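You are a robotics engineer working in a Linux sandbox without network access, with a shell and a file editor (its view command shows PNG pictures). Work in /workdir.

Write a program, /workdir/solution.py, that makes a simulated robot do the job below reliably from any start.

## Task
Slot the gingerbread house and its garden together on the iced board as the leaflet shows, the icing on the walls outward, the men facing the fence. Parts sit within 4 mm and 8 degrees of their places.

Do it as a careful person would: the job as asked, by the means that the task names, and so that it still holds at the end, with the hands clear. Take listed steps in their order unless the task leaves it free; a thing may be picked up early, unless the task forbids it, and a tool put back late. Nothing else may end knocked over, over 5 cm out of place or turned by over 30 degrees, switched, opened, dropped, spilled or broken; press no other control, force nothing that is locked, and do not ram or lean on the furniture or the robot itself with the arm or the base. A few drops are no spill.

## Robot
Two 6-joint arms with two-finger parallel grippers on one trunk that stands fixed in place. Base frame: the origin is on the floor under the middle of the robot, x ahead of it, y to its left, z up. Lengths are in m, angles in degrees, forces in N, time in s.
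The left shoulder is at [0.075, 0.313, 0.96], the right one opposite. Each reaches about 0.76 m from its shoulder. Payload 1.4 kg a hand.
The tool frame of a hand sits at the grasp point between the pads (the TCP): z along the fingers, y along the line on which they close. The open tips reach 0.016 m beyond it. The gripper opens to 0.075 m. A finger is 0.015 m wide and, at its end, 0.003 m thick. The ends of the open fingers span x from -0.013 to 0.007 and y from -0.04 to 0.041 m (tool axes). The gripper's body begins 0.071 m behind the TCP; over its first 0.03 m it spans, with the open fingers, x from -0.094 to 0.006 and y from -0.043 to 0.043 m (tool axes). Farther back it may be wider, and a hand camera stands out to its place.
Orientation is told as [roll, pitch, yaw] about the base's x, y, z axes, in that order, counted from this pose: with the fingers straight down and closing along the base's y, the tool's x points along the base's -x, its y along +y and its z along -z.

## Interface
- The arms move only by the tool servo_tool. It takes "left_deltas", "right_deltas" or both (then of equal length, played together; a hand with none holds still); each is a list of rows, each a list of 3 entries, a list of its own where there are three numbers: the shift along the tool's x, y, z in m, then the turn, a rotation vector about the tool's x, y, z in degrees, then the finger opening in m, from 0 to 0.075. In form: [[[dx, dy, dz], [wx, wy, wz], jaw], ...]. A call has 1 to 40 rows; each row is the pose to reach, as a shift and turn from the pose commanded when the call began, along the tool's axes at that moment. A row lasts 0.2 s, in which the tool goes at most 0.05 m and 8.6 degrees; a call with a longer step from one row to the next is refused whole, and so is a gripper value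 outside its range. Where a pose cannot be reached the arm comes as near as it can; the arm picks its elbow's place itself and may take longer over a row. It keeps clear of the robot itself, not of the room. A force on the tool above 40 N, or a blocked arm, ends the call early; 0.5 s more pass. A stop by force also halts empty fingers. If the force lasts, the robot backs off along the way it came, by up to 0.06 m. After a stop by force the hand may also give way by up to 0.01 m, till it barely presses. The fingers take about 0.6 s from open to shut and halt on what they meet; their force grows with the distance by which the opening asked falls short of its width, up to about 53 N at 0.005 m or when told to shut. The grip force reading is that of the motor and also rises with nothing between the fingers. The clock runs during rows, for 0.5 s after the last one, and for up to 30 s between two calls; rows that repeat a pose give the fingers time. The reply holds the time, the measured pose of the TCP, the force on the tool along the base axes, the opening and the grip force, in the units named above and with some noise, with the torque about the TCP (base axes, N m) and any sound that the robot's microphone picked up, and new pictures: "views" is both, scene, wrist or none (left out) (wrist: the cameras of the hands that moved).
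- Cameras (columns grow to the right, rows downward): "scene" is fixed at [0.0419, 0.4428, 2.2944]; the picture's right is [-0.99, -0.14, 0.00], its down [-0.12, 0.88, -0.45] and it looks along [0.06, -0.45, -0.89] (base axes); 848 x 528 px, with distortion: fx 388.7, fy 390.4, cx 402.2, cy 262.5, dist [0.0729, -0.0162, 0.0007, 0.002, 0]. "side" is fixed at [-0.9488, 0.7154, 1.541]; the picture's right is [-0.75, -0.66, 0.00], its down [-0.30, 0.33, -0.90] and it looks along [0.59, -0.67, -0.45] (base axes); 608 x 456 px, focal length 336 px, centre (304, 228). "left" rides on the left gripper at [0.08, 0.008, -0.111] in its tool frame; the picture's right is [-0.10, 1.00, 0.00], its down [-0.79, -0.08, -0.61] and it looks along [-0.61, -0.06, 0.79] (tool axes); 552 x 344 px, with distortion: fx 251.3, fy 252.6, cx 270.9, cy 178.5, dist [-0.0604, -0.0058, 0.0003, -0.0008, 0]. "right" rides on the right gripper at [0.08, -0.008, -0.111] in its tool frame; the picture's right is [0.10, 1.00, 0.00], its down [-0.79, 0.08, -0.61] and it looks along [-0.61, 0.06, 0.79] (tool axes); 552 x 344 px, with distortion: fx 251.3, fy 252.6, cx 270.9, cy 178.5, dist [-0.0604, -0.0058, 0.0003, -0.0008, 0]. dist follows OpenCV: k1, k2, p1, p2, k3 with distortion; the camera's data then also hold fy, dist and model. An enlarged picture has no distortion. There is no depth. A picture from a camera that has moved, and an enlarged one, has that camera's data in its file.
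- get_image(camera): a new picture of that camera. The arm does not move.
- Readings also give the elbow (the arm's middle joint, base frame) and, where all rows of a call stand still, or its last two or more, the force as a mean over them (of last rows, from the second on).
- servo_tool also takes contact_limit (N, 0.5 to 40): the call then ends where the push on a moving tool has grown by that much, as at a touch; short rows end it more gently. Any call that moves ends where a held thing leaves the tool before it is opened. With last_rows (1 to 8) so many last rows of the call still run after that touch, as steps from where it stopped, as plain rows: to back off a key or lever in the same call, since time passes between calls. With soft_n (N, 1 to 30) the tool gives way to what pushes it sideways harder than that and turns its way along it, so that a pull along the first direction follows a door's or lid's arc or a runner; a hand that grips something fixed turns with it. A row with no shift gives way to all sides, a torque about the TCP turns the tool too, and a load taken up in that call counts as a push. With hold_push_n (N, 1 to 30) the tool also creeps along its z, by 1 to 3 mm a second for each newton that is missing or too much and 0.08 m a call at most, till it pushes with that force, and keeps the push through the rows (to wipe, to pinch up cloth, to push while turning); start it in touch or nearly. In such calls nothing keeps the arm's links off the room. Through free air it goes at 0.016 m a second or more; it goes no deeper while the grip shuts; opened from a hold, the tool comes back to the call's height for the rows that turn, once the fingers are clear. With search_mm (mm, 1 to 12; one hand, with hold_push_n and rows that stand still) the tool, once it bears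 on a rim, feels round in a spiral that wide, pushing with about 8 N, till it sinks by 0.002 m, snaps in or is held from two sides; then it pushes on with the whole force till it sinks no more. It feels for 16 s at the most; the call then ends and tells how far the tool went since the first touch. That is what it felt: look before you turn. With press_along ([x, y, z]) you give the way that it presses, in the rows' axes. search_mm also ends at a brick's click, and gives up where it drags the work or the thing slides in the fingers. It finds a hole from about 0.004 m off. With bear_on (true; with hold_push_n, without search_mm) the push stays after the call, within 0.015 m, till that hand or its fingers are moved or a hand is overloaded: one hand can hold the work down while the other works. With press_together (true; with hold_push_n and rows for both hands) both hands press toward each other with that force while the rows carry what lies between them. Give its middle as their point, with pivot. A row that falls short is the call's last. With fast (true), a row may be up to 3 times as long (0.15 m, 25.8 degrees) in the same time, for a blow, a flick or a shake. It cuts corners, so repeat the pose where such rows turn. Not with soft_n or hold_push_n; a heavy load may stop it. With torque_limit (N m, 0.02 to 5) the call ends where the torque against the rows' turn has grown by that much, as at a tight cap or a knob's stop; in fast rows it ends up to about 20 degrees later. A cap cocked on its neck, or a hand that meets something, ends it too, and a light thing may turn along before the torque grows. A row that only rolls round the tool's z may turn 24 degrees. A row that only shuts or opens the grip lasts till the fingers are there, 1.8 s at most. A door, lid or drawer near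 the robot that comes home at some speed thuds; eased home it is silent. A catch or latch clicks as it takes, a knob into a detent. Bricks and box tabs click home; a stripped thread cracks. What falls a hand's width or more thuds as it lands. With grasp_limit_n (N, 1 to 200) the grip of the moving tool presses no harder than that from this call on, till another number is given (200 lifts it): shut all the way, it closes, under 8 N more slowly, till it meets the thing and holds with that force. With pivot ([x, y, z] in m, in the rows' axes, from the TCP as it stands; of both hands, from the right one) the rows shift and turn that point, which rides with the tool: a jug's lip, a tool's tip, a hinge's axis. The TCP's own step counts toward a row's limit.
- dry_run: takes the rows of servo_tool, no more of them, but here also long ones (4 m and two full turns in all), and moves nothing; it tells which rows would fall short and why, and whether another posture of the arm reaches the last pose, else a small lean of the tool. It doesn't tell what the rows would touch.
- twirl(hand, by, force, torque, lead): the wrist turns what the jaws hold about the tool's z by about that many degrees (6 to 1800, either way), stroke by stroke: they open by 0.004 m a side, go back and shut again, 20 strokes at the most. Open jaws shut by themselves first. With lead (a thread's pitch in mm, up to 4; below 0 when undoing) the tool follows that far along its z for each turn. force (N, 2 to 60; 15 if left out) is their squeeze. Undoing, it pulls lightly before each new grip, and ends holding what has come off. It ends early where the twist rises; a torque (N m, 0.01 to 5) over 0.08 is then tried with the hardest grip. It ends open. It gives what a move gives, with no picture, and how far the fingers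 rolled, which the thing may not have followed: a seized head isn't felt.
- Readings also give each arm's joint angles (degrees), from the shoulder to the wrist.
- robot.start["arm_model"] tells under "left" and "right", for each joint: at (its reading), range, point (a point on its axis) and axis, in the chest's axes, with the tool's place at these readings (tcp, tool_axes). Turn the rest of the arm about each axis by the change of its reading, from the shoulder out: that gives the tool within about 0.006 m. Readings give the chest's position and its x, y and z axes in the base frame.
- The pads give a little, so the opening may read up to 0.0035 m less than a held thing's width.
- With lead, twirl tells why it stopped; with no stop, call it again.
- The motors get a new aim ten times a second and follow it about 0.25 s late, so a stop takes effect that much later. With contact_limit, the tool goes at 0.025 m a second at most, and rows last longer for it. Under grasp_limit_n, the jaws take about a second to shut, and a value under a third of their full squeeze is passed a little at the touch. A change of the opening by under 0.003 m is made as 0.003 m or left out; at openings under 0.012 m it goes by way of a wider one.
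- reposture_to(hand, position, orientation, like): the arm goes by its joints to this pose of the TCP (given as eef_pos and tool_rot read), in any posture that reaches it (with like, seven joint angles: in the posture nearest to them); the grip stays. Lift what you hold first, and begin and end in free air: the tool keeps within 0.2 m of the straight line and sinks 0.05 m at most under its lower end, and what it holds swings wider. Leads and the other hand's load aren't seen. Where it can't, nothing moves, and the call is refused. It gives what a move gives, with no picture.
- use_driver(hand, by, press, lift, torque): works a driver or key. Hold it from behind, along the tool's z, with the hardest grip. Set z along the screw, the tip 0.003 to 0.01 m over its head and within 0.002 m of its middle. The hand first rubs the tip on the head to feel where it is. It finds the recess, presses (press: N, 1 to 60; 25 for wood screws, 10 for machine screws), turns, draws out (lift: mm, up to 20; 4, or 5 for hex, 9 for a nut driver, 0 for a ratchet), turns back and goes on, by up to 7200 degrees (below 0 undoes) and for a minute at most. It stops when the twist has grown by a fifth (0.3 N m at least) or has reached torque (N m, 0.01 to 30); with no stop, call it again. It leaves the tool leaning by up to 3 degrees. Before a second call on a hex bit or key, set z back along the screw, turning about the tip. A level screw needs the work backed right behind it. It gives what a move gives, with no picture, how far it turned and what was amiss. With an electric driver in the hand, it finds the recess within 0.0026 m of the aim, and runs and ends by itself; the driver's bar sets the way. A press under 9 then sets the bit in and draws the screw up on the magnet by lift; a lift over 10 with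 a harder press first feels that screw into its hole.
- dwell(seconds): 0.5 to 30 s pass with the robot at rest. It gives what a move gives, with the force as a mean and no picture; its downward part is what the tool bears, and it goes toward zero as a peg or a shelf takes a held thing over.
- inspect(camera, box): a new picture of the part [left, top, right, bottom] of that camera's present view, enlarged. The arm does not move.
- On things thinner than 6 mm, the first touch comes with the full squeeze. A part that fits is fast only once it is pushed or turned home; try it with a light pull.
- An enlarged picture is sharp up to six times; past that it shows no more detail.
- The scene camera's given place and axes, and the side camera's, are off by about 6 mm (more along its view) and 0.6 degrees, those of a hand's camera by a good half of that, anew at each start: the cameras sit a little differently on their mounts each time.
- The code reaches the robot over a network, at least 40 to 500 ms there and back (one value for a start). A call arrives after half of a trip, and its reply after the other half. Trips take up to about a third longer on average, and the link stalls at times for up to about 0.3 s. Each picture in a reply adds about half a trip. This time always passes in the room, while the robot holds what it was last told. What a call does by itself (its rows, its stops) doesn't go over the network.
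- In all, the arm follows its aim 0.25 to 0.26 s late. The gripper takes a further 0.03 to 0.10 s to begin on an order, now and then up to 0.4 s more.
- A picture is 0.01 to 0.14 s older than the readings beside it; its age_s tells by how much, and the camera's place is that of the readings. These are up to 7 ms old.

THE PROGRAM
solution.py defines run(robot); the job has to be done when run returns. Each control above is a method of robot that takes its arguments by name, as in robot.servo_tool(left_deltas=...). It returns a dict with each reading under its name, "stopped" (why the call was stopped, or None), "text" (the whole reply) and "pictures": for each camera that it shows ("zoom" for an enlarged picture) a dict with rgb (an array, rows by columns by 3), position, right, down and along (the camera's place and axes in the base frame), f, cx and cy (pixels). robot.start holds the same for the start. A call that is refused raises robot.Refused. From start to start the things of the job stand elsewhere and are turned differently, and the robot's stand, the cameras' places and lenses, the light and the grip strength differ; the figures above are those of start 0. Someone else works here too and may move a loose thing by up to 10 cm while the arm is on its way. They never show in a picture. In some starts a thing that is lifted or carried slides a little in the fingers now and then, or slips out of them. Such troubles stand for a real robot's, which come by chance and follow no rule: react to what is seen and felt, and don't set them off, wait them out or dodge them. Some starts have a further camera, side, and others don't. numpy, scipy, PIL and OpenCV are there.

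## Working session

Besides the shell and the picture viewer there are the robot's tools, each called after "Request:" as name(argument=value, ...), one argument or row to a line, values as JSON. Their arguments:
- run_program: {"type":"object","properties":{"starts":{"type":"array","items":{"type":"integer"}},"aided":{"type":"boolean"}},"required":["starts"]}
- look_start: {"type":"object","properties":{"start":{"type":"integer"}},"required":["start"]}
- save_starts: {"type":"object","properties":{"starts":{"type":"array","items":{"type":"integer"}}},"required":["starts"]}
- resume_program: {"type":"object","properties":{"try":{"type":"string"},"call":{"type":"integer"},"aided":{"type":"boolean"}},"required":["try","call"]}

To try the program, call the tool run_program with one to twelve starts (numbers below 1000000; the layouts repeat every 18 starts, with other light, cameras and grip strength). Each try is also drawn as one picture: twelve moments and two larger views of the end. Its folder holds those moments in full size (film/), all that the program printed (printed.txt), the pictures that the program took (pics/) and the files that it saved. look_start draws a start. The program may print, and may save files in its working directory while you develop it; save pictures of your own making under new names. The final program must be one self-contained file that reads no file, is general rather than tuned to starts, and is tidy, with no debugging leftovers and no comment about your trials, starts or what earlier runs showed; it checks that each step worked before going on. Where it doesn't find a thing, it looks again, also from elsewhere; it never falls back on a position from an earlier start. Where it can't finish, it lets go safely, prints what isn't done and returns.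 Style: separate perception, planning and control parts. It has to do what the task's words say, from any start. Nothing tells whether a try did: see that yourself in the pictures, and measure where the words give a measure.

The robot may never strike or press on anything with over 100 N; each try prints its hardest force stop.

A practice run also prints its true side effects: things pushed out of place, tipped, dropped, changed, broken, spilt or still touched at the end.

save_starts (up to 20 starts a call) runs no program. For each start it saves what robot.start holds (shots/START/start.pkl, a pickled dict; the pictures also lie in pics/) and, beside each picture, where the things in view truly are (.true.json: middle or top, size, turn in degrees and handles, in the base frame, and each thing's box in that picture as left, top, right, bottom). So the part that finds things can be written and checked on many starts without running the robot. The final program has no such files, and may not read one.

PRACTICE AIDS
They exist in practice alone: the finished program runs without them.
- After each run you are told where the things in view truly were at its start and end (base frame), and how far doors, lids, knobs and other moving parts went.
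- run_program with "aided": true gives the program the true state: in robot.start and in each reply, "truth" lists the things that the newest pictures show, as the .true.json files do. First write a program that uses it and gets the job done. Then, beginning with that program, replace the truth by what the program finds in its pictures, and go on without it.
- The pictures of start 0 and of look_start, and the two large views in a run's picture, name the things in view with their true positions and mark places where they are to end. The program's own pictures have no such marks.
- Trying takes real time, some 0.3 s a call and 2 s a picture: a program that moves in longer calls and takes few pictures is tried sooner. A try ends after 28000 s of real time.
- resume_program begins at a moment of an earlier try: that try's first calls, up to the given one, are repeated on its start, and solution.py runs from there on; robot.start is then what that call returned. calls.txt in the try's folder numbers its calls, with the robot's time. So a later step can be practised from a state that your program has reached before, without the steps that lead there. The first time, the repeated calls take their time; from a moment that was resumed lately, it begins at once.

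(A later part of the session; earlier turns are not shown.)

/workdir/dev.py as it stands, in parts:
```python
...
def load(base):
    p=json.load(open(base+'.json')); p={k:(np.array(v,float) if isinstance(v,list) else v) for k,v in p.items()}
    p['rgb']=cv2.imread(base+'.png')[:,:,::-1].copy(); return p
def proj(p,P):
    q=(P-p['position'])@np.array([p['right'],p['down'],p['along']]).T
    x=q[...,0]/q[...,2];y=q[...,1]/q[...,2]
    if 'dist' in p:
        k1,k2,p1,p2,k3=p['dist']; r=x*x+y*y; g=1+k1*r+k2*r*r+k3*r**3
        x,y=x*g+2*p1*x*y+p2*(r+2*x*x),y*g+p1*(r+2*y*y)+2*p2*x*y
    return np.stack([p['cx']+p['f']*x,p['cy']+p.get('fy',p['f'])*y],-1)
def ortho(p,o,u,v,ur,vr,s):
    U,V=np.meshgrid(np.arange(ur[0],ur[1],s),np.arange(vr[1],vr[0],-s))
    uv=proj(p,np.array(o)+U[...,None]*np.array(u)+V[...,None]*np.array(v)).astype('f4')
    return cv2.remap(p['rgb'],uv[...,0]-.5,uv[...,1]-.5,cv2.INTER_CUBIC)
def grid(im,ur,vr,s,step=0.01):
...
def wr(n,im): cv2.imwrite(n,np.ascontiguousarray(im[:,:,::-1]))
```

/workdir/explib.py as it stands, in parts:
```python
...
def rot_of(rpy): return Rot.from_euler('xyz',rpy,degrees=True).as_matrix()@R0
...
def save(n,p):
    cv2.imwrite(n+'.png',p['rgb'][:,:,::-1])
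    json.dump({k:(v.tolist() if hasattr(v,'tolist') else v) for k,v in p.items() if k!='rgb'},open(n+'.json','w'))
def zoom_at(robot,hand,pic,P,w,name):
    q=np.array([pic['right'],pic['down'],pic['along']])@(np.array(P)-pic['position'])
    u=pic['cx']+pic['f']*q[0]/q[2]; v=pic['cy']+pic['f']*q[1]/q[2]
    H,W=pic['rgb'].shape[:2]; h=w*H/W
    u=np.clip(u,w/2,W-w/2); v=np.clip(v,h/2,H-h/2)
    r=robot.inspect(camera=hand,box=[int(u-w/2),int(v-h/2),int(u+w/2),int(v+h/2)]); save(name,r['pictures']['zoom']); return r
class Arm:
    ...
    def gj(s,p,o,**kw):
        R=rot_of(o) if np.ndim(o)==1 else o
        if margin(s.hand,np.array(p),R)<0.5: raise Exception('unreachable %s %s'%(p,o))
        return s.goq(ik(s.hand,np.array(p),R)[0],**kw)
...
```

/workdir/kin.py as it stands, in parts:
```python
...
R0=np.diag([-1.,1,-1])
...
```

Request:
run_program(
  starts=[14],
  aided=true,
)

```text
start 14: the program ran to its end; ended at 357 s after 116 calls; force stops 0; side effects: house front on the floor; house back on the floor; house wall l on the floor; house door on the floor; house tree a on the floor; house tree b on the floor; picture: runs/009_start14/film.png
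truly, at the start (base frame, m): iced cake board middle [0.376, -0.021, 0.752], turned -82.0 degrees; door gable middle [0.464, 0.325, 0.807], turned -90.0 degrees; window gable middle [0.464, -0.365, 0.807], turned -90.0 degrees; gingerbread wall middle [0.404, 0.325, 0.781], turned -90.0 degrees; gingerbread wall middle [0.404, -0.365, 0.781], turned -90.0 degrees; gingerbread door middle [0.349, 0.255, 0.774], turned -90.0 degrees; short tree biscuit middle [0.464, 0.21, 0.779], turned -90.0 degrees; tall tree biscuit middle [0.464, -0.25, 0.788], turned -90.0 degrees; gingerbread man middle [0.404, 0.21, 0.784], turned -90.0 degrees; gingerbread man middle [0.404, -0.25, 0.784], turned -90.0 degrees; gingerbread fence middle [0.349, 0.34, 0.768], turned -90.0 degrees; gingerbread fence middle [0.349, -0.38, 0.768], turned -90.0 degrees; short peppermint stick middle [0.349, 0.19, 0.775], turned -90.0 degrees; short peppermint stick middle [0.349, -0.23, 0.775], turned -90.0 degrees; gingerbread roof middle [0.274, 0.325, 0.769], turned -90.0 degrees; gingerbread roof middle [0.245, -0.411, 0.769], turned 136.0 degrees
truly, at the end (base frame, m): iced cake board middle [0.376, -0.021, 0.752], turned -82.0 degrees; door gable middle [-0.795, 0.191, 0.062], turned 32.0 degrees; window gable middle [0.322, -0.977, 0.003], turned 169.0 degrees; gingerbread wall middle [-0.152, 0.298, 0.052], turned 134.0 degrees; gingerbread wall middle [0.402, -0.365, 0.781], turned -90.0 degrees; gingerbread door middle [-0.866, -0.379, 0.003], turned 127.0 degrees; short tree biscuit middle [0.128, 0.37, 0.003], turned -175.0 degrees; tall tree biscuit middle [0.371, -0.469, 0.003], turned 152.0 degrees; gingerbread man middle [-0.651, -0.018, 0.023], turned 16.0 degrees; gingerbread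 man middle [0.405, -0.25, 0.784], turned -90.0 degrees; gingerbread fence middle [0.162, 0.487, 0.778], turned 123.0 degrees; gingerbread fence middle [0.35, -0.38, 0.768], turned -90.0 degrees; short peppermint stick middle [0.355, 0.188, 0.775], turned -85.0 degrees; short peppermint stick middle [0.35, -0.23, 0.775], turned -90.0 degrees; gingerbread roof middle [0.259, 0.316, 0.769], turned -85.0 degrees; gingerbread roof middle [0.245, -0.41, 0.769], turned 136.0 degrees
l_doorgable 24.7 [0.4722, 0.3267, 0.8673] err [8.2 1.7 9.3] dq [-0.19 -1.13 -0.25 -0.82  0.4  -1.99] [0.5, 0.8, 3.5] 0.0065 None
l_doorgable 35.9 [0.3465, 0.0451, 0.902] err [-3.7  4.8  1.9] dq [-0.15 -0.72  0.8   0.61 -0.   -0.75] [-2.6, 2.7, -1.8] 0.0058 None
l_wall 59.6 [0.4115, 0.325, 0.8113] err [7.5 0.  6.3] dq [-0.06 -0.82 -0.51 -0.06  0.   -2.06] [-0.5, 0.6, 2.0] 0.0066 None
l_wall 71.4 [0.3459, 0.0457, 0.9021] err [-4.3  5.4  2. ] dq [-0.35 -0.92  1.1   0.51 -0.4  -0.95] [-2.6, 3.1, -0.8] 0.006 None
l_door 95.0 [0.355, 0.254, 0.7952] err [ 6.  -1.   5.2] dq [-0.12 -0.93 -0.18 -0.2   0.   -0.92] [-0.1, 0.1, 1.6] 0.0059 None
l_door 106.4 [0.3463, 0.0454, 0.903] err [-3.9  5.1  2.9] dq [-0.25 -1.12  1.2   0.31 -0.2  -0.75] [-3.3, 2.9, -0.1] 0.0059 None
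l_shorttreebiscuit 131.9 [0.4723, 0.2087, 0.8082] err [ 8.3 -1.3  7.2] dq [-0.05 -0.89 -0.36 -0.75  0.2  -0.75] [-0.1, 0.6, 0.2] 0.0052 None
l_shorttreebiscuit 143.9 [0.3468, 0.0469, 0.9027] err [-3.4  6.6  2.6] dq [-0.45 -1.12  1.2   0.41 -0.   -0.75] [-2.5, 2.8, -1.8] 0.0052 None
l_man 167.9 [0.4115, 0.2079, 0.8173] err [ 7.5 -2.1  6.3] dq [ 0.02 -1.02 -0.08 -1.    0.1  -0.68] [0.2, -0.4, 0.4] 0.006 None
l_man 178.7 [0.3465, 0.0457, 0.9029] err [-3.7  5.4  2.8] dq [-0.25 -1.12  1.2   0.41  0.1  -0.55] [-3.3, 2.9, -1.3] 0.006 None
l_fence 202.5 [0.3493, 0.3402, 0.7833] err [0.3 0.2 4.3] dq [-0.09 -0.77 -0.2   1.07 -0.1  -0.69] [0.5, -0.6, 2.4] 0.0062 None
l_fence 215.3 [0.3465, 0.0459, 0.9031] err [-3.7  5.6  3. ] dq [-0.35 -0.92  1.    0.51 -0.3  -0.95] [-3.1, 2.6, -0.4] 0.0062 None
l_roof 237.7 [0.2789, 0.3265, 0.786] err [4.9 1.5 4. ] dq [-0.27 -0.88 -0.4   0.08 -0.2  -0.47] [0.6, -0.2, 0.8] 0.0 None
l_roof 251.3 [0.3629, 0.1205, 0.9043] err [2.7 0.2 4.2] dq [ 0.39 -0.98 -0.75  0.73  1.27 -0.79] [0.6, 0.5, 0.7] 0.0 None
r_windowgable 291.9 [0.4639, -0.3661, 0.8673] err [-0.1 -1.1  9.3] dq [-0.32 -1.05 -0.61  1.16 -0.3   0.08] [-0.9, -0.1, 4.5] 0.0063 None
r_windowgable 303.5 [0.3454, -0.0456, 0.9025] err [-4.8 -5.9  2.5] dq [-0.42 -1.11  1.43  0.38 -0.6  -0.52] [-2.7, -2.4, -0.8] 0.006 None
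r_talltreebiscuit 328.7 [0.463, -0.2492, 0.8265] err [-1.   0.8  7.5] dq [-0.1  -1.04 -0.08  0.92 -0.5   0.3 ] [-0.9, -0.3, 1.4] 0.0058 None
r_talltreebiscuit 340.4 [0.3452, -0.0459, 0.9029] err [-5.  -6.2  2.9] dq [-0.52 -1.21  1.43  0.48 -0.6  -0.62] [-2.7, -1.8, -1.0] 0.0058 None
```

```bash
cd /workdir
python3 -c "
import cv2,numpy as np
d='runs/009_start14/'
N='l_doorgable r_windowgable l_wall l_door l_shorttreebiscuit r_talltreebiscuit l_man l_fence'.split()
z=[cv2.resize(cv2.imread(d+n+'_zoom.png'),(552,344))[::-1,::-1] for n in N]+[cv2.imread(d+'l_doorgable_own.png')]
cv2.imwrite('v/a.png',np.vstack([np.hstack(z[r*3:r*3+3]) for r in range(3)]))
"
```

```text
(no output)
```

View /workdir/v/a.png

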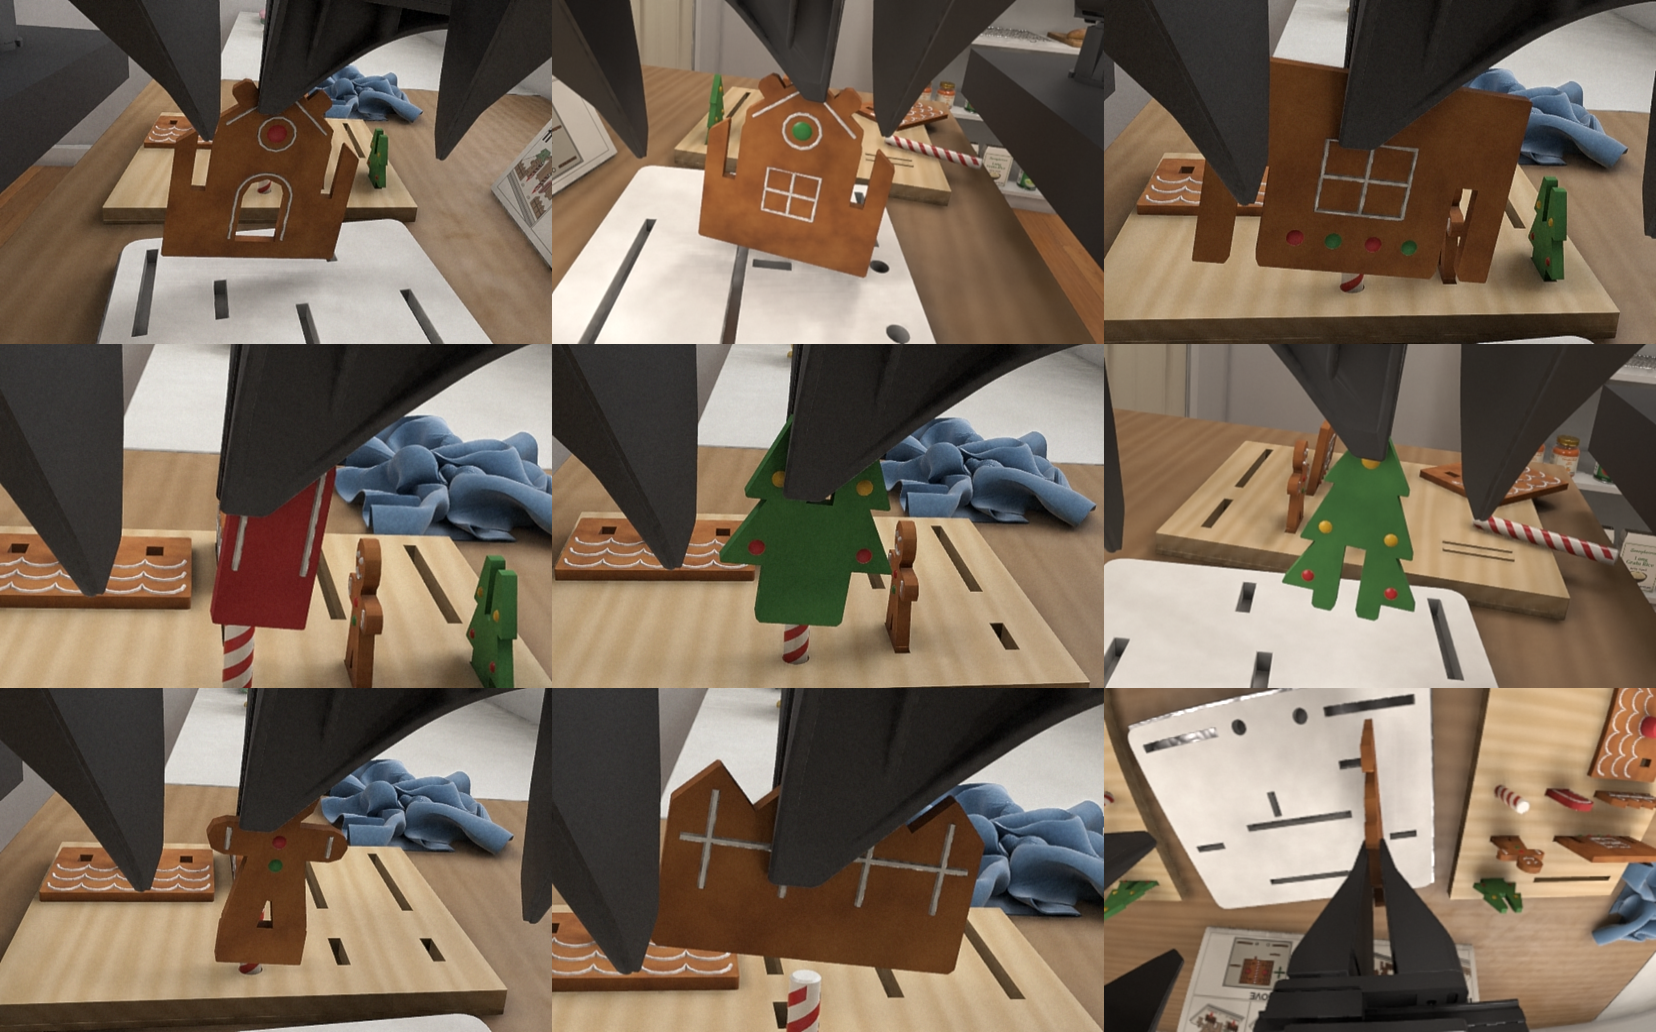

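```bash
cd /workdir; cat kin.py explib.py > solution.py; cat >> solution.py <<'E'
def run(robot):
    A={'left':Arm(robot,'left'),'right':Arm(robot,'right')}
    def view(h,n,p,o,zs):
        a=A[h]; a.gj(p,o,hold=3); r=robot.get_image(camera=h); pic=r['pictures'][h]; save(n,pic)
        for k,(P,w) in enumerate(zs):
            zoom_at(robot,h,pic,P,w/np.linalg.norm(np.array(P)-pic['position'])*251,n+'_z%d'%k)
    A['left'].gj([0.3,0.4,0.96],[0,0,0])
    view('left','fa',[0.33,0.37,0.86],[0,-22,0],[([0.564,0.375,0.82],0.2),([0.449,0.39,0.775],0.13)])
    view('left','fb',[0.33,0.265,0.85],[0,-20,0],[([0.53,0.26,0.79],0.15),([0.449,0.28,0.775],0.14)])
    view('left','fc',[0.33,0.27,0.86],[0,-20,-15],[([0.564,0.26,0.79],0.14)])
    view('left','ta',[0.42,0.33,0.93],[0,8,0],[([0.374,0.375,0.765],0.2),([0.45,0.32,0.757],0.45)])
    view('left','ra',[0.36,0.40,0.83],[0,-15,-80],[([0.374,0.375,0.77],0.17)])
    A['left'].gj([0.36,0.3,0.93],[0,0,-20])
    view('left','ba',[0.44,0.08,0.90],[0,0,-20],[([0.40,0.04,0.764],0.4),([0.38,0.09,0.764],0.2)])
    view('left','bb',[0.45,0.02,0.86],[0,-10,-70],[([0.45,0.04,0.764],0.33)])
    A['left'].gj([0.3,0.35,0.96],[0,0,0])
    view('right','ga',[0.33,-0.31,0.87],[0,-22,0],[([0.561,-0.329,0.82],0.2),([0.322,-0.351,0.765],0.2)])
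    view('right','gb',[0.36,-0.24,0.85],[0,-20,10],[([0.569,-0.214,0.80],0.16),([0.33,-0.21,0.763],0.2)])
    view('right','tb',[0.42,-0.28,0.93],[0,8,0],[([0.35,-0.21,0.763],0.2),([0.45,-0.27,0.757],0.45)])
    A['right'].gj([0.36,-0.2,0.93],[0,0,20])
    view('right','bc',[0.44,-0.02,0.90],[0,0,30],[([0.42,0.04,0.764],0.4),([0.4,-0.03,0.764],0.2)])
E
```

```text
(no output)
```

Request:
run_program(
  starts=[0],
)

```text
start 0: the program crashed; ended at 76 s after 41 calls; force stops 0; side effects: none; picture: runs/010_start0/film.png
truly, at the start (base frame, m): iced cake board middle [0.447, 0.038, 0.752], turned -87.0 degrees; door gable middle [0.564, 0.375, 0.807], turned -90.0 degrees; window gable middle [0.561, -0.329, 0.807], turned -94.0 degrees; gingerbread wall middle [0.504, 0.375, 0.781], turned -90.0 degrees; gingerbread wall middle [0.501, -0.325, 0.781], turned -94.0 degrees; gingerbread door middle [0.449, 0.305, 0.774], turned -90.0 degrees; short tree biscuit middle [0.564, 0.26, 0.779], turned -90.0 degrees; tall tree biscuit middle [0.569, -0.214, 0.788], turned -94.0 degrees; gingerbread man middle [0.504, 0.26, 0.784], turned -90.0 degrees; gingerbread man middle [0.509, -0.21, 0.784], turned -94.0 degrees; gingerbread fence middle [0.449, 0.39, 0.768], turned -90.0 degrees; gingerbread fence middle [0.445, -0.336, 0.768], turned -94.0 degrees; short peppermint stick middle [0.449, 0.24, 0.775], turned -90.0 degrees; short peppermint stick middle [0.455, -0.186, 0.775], turned -94.0 degrees; gingerbread roof middle [0.374, 0.375, 0.769], turned -90.0 degrees; gingerbread roof middle [0.322, -0.351, 0.769], turned 27.0 degrees
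truly, at the end (base frame, m): iced cake board middle [0.447, 0.038, 0.752], turned -87.0 degrees; door gable middle [0.564, 0.375, 0.807], turned -90.0 degrees; window gable middle [0.561, -0.329, 0.807], turned -94.0 degrees; gingerbread wall middle [0.504, 0.375, 0.781], turned -90.0 degrees; gingerbread wall middle [0.501, -0.325, 0.781], turned -94.0 degrees; gingerbread door middle [0.449, 0.305, 0.774], turned -90.0 degrees; short tree biscuit middle [0.564, 0.26, 0.779], turned -90.0 degrees; tall tree biscuit middle [0.569, -0.214, 0.788], turned -94.0 degrees; gingerbread man middle [0.504, 0.26, 0.784], turned -90.0 degrees; gingerbread man middle [0.509, -0.21, 0.784], turned -94.0 degrees; gingerbread fence middle [0.449, 0.39, 0.768], turned -90.0 degrees; gingerbread fence middle [0.445, -0.336, 0.768], turned -94.0 degrees; short peppermint stick middle [0.449, 0.24, 0.775], turned -90.0 degrees; short peppermint stick middle [0.455, -0.186, 0.775], turned -94.0 degrees; gingerbread roof middle [0.374, 0.375, 0.769], turned -90.0 degrees; gingerbread roof middle [0.322, -0.351, 0.769], turned 27.0 degrees
Traceback (most recent call last):
  File "solution.py", line 110, in run
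    view('right','bc',[0.44,-0.02,0.90],[0,0,30],[([0.42,0.04,0.764],0.4),([0.4,-0.03,0.764],0.2)])
    ~~~~^^^^^^^^^^^^^^^^^^^^^^^^^^^^^^^^^^^^^^^^^^^^^^^^^^^^^^^^^^^^^^^^^^^^^^^^^^^^^^^^^^^^^^^^^^^
  File "solution.py", line 93, in view
    a=A[h]; a.gj(p,o,hold=3); r=robot.get_image(camera=h); pic=r['pictures'][h]; save(n,pic)
            ~~~~^^^^^^^^^^^^
  File "solution.py", line 83, in gj
    if margin(s.hand,np.array(p),R)<0.5: raise Exception('unreachable %s %s'%(p,o))
                                         ^^^^^^^^^^^^^^^^^^^^^^^^^^^^^^^^^^^^^^^^^^
Exception: unreachable [0.44, -0.02, 0.9] [0, 0, 30]
```

```bash
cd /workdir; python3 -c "
import cv2,numpy as np
d='runs/010_start0/'
N='fa_z0 fa_z1 fb_z0 fb_z1 ga_z0 gb_z0 ta_z0 ra_z0 tb_z0'.split()
z=[cv2.resize(cv2.imread(d+n+'.png'),(552,344))[::-1,::-1] for n in N]
cv2.imwrite('v/a.png',np.vstack([np.hstack(z[r*3:r*3+3]) for r in range(3)]))
"
```

```text
(no output)
```

View /workdir/v/a.png

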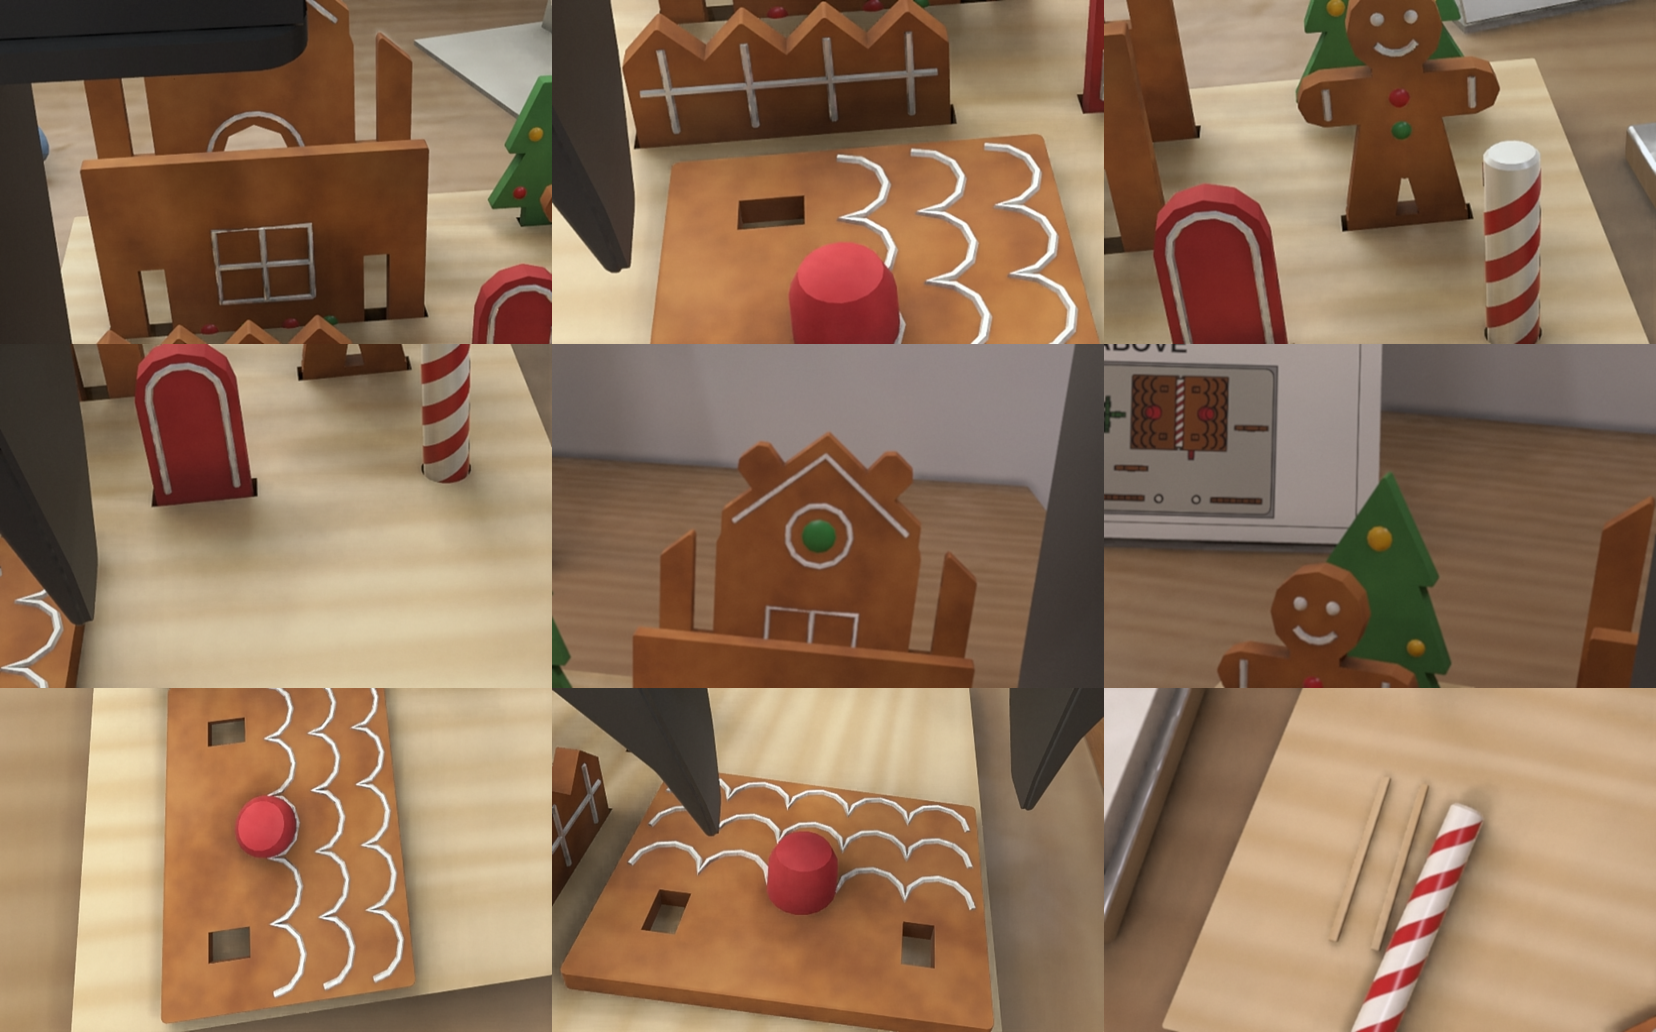

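```bash
cd /workdir; cat > /tmp/f.py <<'E'
import sys; sys.path.insert(0,'/workdir')
from kin import *; from dev import *; from explib import rot_of
import explib; explib.R0=R0
ims=[]
for i in range(18):
    s=pickle.load(open(f'shots/{i}/start.pkl','rb'))
    for h in('left','right'):
        p=s['pictures'][h]; R=rot_of(s[h+'_tool_rot'])
        if i<3 or i>15: print(i,h,p['f'],p['cx'],p['cy'],p['dist'],R.T@(p['position']-s[h+'_eef_pos']),R.T@p['right'],R.T@p['along'])
    ims.append(s['pictures']['left' if i%2 else 'right']['rgb'])
g=[cv2.resize(x,(368,229),interpolation=cv2.INTER_AREA) for x in ims[:15]]
wr('v/a.png',np.vstack([np.hstack(g[r*5:r*5+5]) for r in range(3)]))
E
python3 /tmp/f.py
```

```text
0 left 251.3 270.9 178.5 [-0.0604 -0.0058  0.0003 -0.0008  0.    ] [ 0.0804  0.0083 -0.111 ] [-0.0989  0.995  -0.0027] [-0.608  -0.0583  0.7918]
0 right 251.3 270.9 178.5 [-0.0604 -0.0058  0.0003 -0.0008  0.    ] [ 0.0797 -0.0075 -0.1096] [ 0.0959  0.9954 -0.0026] [-0.6082  0.0606  0.7916]
1 left 251.3 270.9 178.5 [-0.0604 -0.0058  0.0003 -0.0008  0.    ] [ 0.0809  0.0079 -0.111 ] [-0.0989  0.9951  0.0005] [-0.6096 -0.0611  0.7904]
1 right 251.3 270.9 178.5 [-0.0604 -0.0058  0.0003 -0.0008  0.    ] [ 0.0804 -0.0068 -0.1099] [0.0951 0.9954 0.001 ] [-0.6095  0.0574  0.7908]
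2 left 251.3 270.9 178.5 [-0.0604 -0.0058  0.0003 -0.0008  0.    ] [ 0.0806  0.0079 -0.1106] [-0.0978  0.9952  0.0014] [-0.6108 -0.061   0.7895]
2 right 251.3 270.9 178.5 [-0.0604 -0.0058  0.0003 -0.0008  0.    ] [ 0.0812 -0.0085 -0.11  ] [0.0982 0.9952 0.0015] [-0.6103  0.0592  0.7899]
16 left 251.3 270.9 178.5 [-0.0604 -0.0058  0.0003 -0.0008  0.    ] [ 0.0799  0.0076 -0.1107] [-0.0976  0.9952 -0.0015] [-0.608  -0.0584  0.7918]
16 right 251.3 270.9 178.5 [-0.0604 -0.0058  0.0003 -0.0008  0.    ] [ 0.0802 -0.0089 -0.1095] [ 0.0971  0.9953 -0.002 ] [-0.6081  0.0609  0.7915]
17 left 251.3 270.9 178.5 [-0.0604 -0.0058  0.0003 -0.0008  0.    ] [ 0.0808  0.0075 -0.1107] [-0.0972  0.9953 -0.0016] [-0.6087 -0.0583  0.7913]
17 right 251.3 270.9 178.5 [-0.0604 -0.0058  0.0003 -0.0008  0.    ] [ 0.0811 -0.0073 -0.1099] [ 0.0979  0.9952 -0.0005] [-0.6097  0.0604  0.7904]
```

View /workdir/v/a.png

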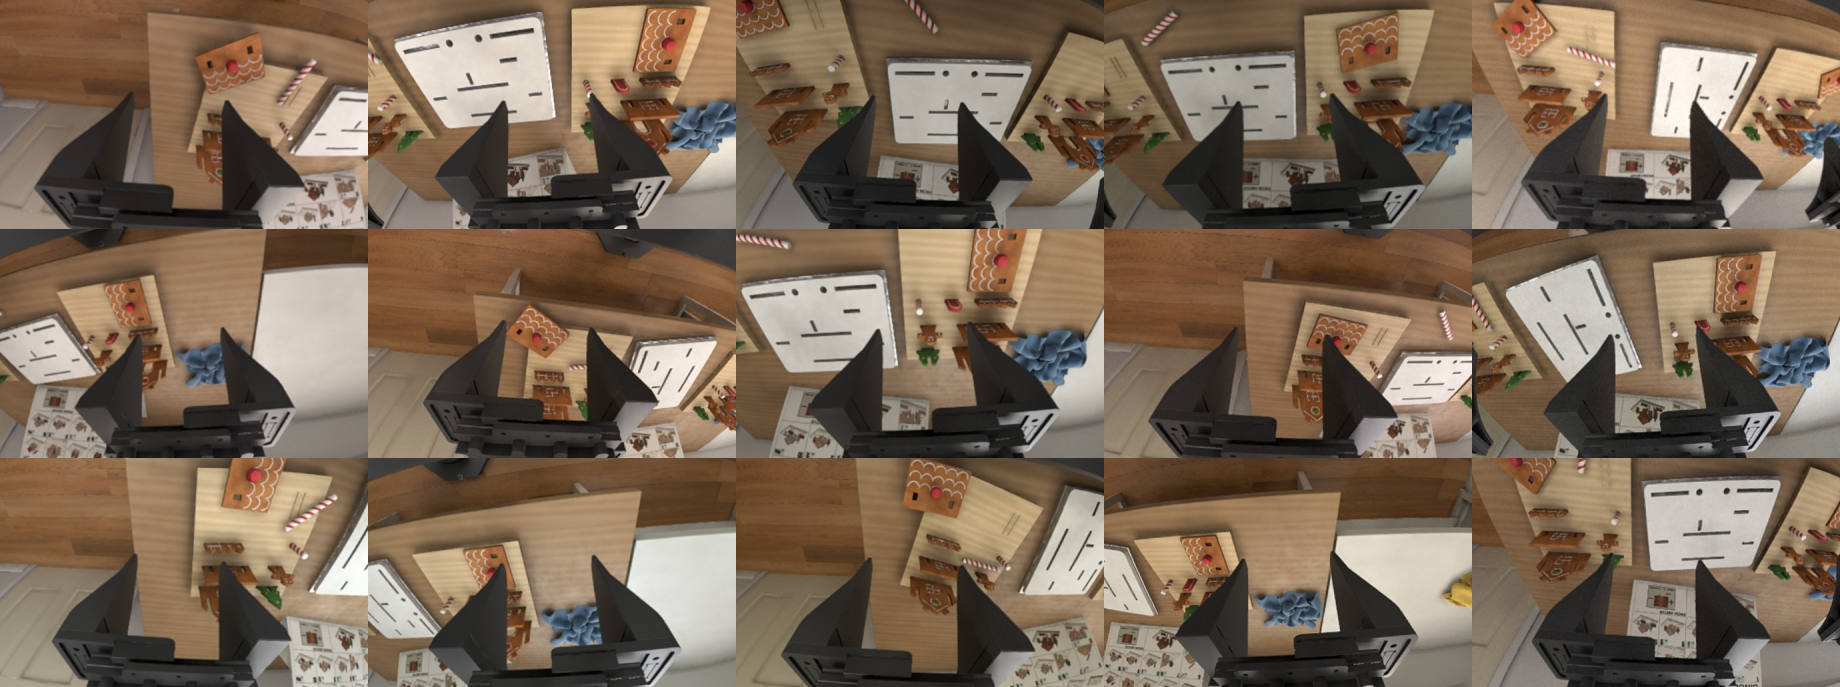

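```bash
cd /workdir
cat > /tmp/g.py <<'E'
import sys; sys.path.insert(0,'/workdir')
from dev import *
from scipy.optimize import least_squares
from scipy.spatial.transform import Rotation as Rot
import re
def solve(base,tile,pts,u,o):
    p=load(base); H,W=p['rgb'].shape[:2]
    px=np.array([[ (552-(x-tile[0]*552))*W/552,(344-(y-tile[1]*344))*H/344] for x,y,a,b in pts])
    names=sorted({str(t).lstrip('-') for _,_,a,b in pts for t in(a,b) if isinstance(t,str)})
    u=np.array(u,float); v=np.array([0,0,1.]) if len(o)==3 else np.array(o[3:]); o=np.array(o[:3])
    def val(t,x): return t if not isinstance(t,str) else (-1 if t[0]=='-' else 1)*x[6+names.index(t.lstrip('-'))]
    def frame(x): R=Rot.from_rotvec(x[3:6]).as_matrix(); return o+x[:3],R@u,R@v
    def f(x):
        O,U,V=frame(x); P=np.array([O+U*val(a,x)/1e3+V*val(b,x)/1e3 for _,_,a,b in pts])
        return np.r_[(proj(p,P)-px).ravel(),x[3:6]/0.06*1.5]
    r=least_squares(f,np.r_[np.zeros(6),np.full(len(names),30.)])
    print(base.split('/')[-1],'rms %.1f'%np.sqrt(np.mean(r.fun**2)),np.degrees(r.x[3:6]).round(1),dict(zip(names,r.x[6:].round(1).tolist())))
    return p,frame(r.x)
A='runs/009_start14/';B='runs/010_start0/'
S={}
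S['wg9']=solve(A+'r_windowgable_zoom',(1,0),[(699,235,-56,0),(867,277,56,0),(709,133,-56,'e'),(893,171,56,'e'),(723,176,'-a','s'),(866,208,'a','s'),(736,178,'-b','s'),(851,205,'b','s')],[-1,0,0],[.35,-.04,.78])
S['dg9']=solve(A+'l_doorgable_zoom',(0,0),[(162,254,-56,0),(333,260,56,0),(176,137,-56,'e'),(357,157,56,'e'),(191,187,'-a','s'),(335,196,'a','s'),(205,188,'-b','s'),(321,195,'b','s')],[1,0,0],[.35,.04,.78])
S['wg10']=solve(B+'ga_z0',(1,1),[(829,438,0,125),(661,556,-56,'e'),(977,584,56,'e'),(694,533,'-a','t'),(946,555,'a','t'),(660,628,-56,'k'),(968,655,56,'k')],[-.07,-1,0],[.5575,-.329,.745])
S['wall']=solve(A+'l_wall_zoom',(2,0),[(1192,260,-52,0),(1485,283,52,0),(1531,98,52,72),(1275,61,'c',72),(1255,265,'-a',0),(1440,279,'a',0)],[1,0,0],[.35,.04,.84])
S['wall10']=solve(B+'fa_z0',(0,0),[(81,169,-52,72),(429,149,52,72),(110,335,-52,12),(424,314,52,12)],[0,-1,0],[.5005,.375,.745])
S['door']=solve(B+'fb_z1',(0,1),[(156,504,-12.5,12),(252,497,12.5,12),(136,390,-12.5,'a'),(236,384,12.5,'a'),(184,355,0,57)],[0,-1,0],[.4455,.305,.745])
S['st']=solve(A+'l_shorttreebiscuit_zoom',(1,1),[(720,558,-28,'a'),(889,573,28,'a'),(755,620,'-b',0),(840,626,'b',0),(746,497,'-c','d'),(888,510,'c','d')],[1,0,0],[.35,.04,.84])
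S['tt']=solve(A+'r_talltreebiscuit_zoom',(2,1),[(1282,582,-28,'a'),(1415,612,28,'a'),(1312,605,'-b',0),(1378,621,'b',0),(1315,484,'-c','d'),(1409,497,'c','d')],[-1,0,0],[.35,-.04,.82])
S['man']=solve(B+'fb_z0',(2,0),[(1297,98,-25,'a'),(1499,86,25,'a'),(1346,229,'-b',12),(1468,219,'b',12),(1377,20,'-e','f'),(1411,17,'e','f')],[0,-1,0],[.5005,.26,.745])
S['man9']=solve(A+'l_man_zoom',(0,2),[(207,835,-25,'a'),(347,845,25,'a'),(215,959,'-b',0),(303,964,'b',0)],[1,0,0],[.35,.04,.83])
S['fence']=solve(B+'fa_z1',(1,0),[(639,146,-38,12),(950,122,38,12),(657,27,'-a',46),(911,8,'a',46),(624,66,-38,'b'),(950,42,38,'b')],[0,-1,0],[.4455,.39,.745])
S['roof']=solve(B+'ra_z0',(1,2),[(564,971,-56,0),(993,1018,56,0),(976,807,56,86),(642,926,'-a','b'),(934,968,'a','b'),(660,890,'-a','c'),(934,925,'a','c')],[1,0,0],[.374,.418,.764,0,-1,0])
pickle.dump(S,open('/workdir/S.pkl','wb'))
s=0.0003
def tile(n,ur,vr): p,(O,U,V)=S[n]; return grid(ortho(p,O,U,V,ur,vr,s),ur,vr,s)
vr=(-.006,.13)
r1=np.hstack([tile('wg9',(-.063,.063),vr),tile('wg10',(-.063,.063),vr),tile('dg9',(-.063,.063),vr),tile('roof',(-.063,.063),vr)])
vr=(-.006,.092)
r2=np.hstack([tile('wall',(-.06,.06),vr),tile('st',(-.036,.036),vr),tile('tt',(-.036,.036),vr),tile('man',(-.033,.033),vr),tile('man9',(-.03,.03),vr),tile('fence',(-.042,.042),vr),tile('door',(-.018,.018),vr)])
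W=max(r1.shape[1],r2.shape[1]); pad=lambda a:np.pad(a,((0,0),(0,W-a.shape[1]),(0,0)))
wr('v/a.png',np.vstack([pad(r1),pad(r2)]))
E
python3 /tmp/g.py
```

```text
r_windowgable_zoom rms 1.3 [  0.9 -11.1  -5.7] {'a': 45.1, 'b': 36.3, 'e': 75.7, 's': 48.3}
l_doorgable_zoom rms 1.3 [-0.4  8.   5.6] {'a': 45.4, 'b': 36.6, 'e': 80.2, 's': 49.5}
ga_z0 rms 0.8 [-0.4  2.1  0.9] {'a': 43.8, 'e': 78.4, 'k': 50.6, 't': 88.1}
l_wall_zoom rms 1.7 [-0.9  8.3  6.5] {'a': 32.6, 'c': -34.6}
fa_z0 rms 1.4 [ 1.1 -7.2  0.1] {}
fb_z1 rms 0.9 [-0.2 -3.6 -0.8] {'a': 47.8}
l_shorttreebiscuit_zoom rms 1.2 [2.4 7.  4.7] {'a': 21.7, 'b': 14.4, 'c': 22.9, 'd': 44.2}
r_talltreebiscuit_zoom rms 1.6 [ 0.1 -8.9 -7.6] {'a': 7.8, 'b': 14.1, 'c': 18.4, 'd': 55.4}
fb_z0 rms 0.5 [-1.   0.2 -2.1] {'a': 48.6, 'b': 16.1, 'e': 4.1, 'f': 67.1}
l_man_zoom rms 1.3 [2.5 6.  4.4] {'a': 50.3, 'b': 16.7}
fa_z1 rms 0.7 [ 1.6 -4.8  1.2] {'a': 29.0, 'b': 35.8}
ra_z0 rms 18.0 [ -8.5 161.8  -7.2] {'a': 40.5, 'b': 14.3, 'c': 27.0}
```

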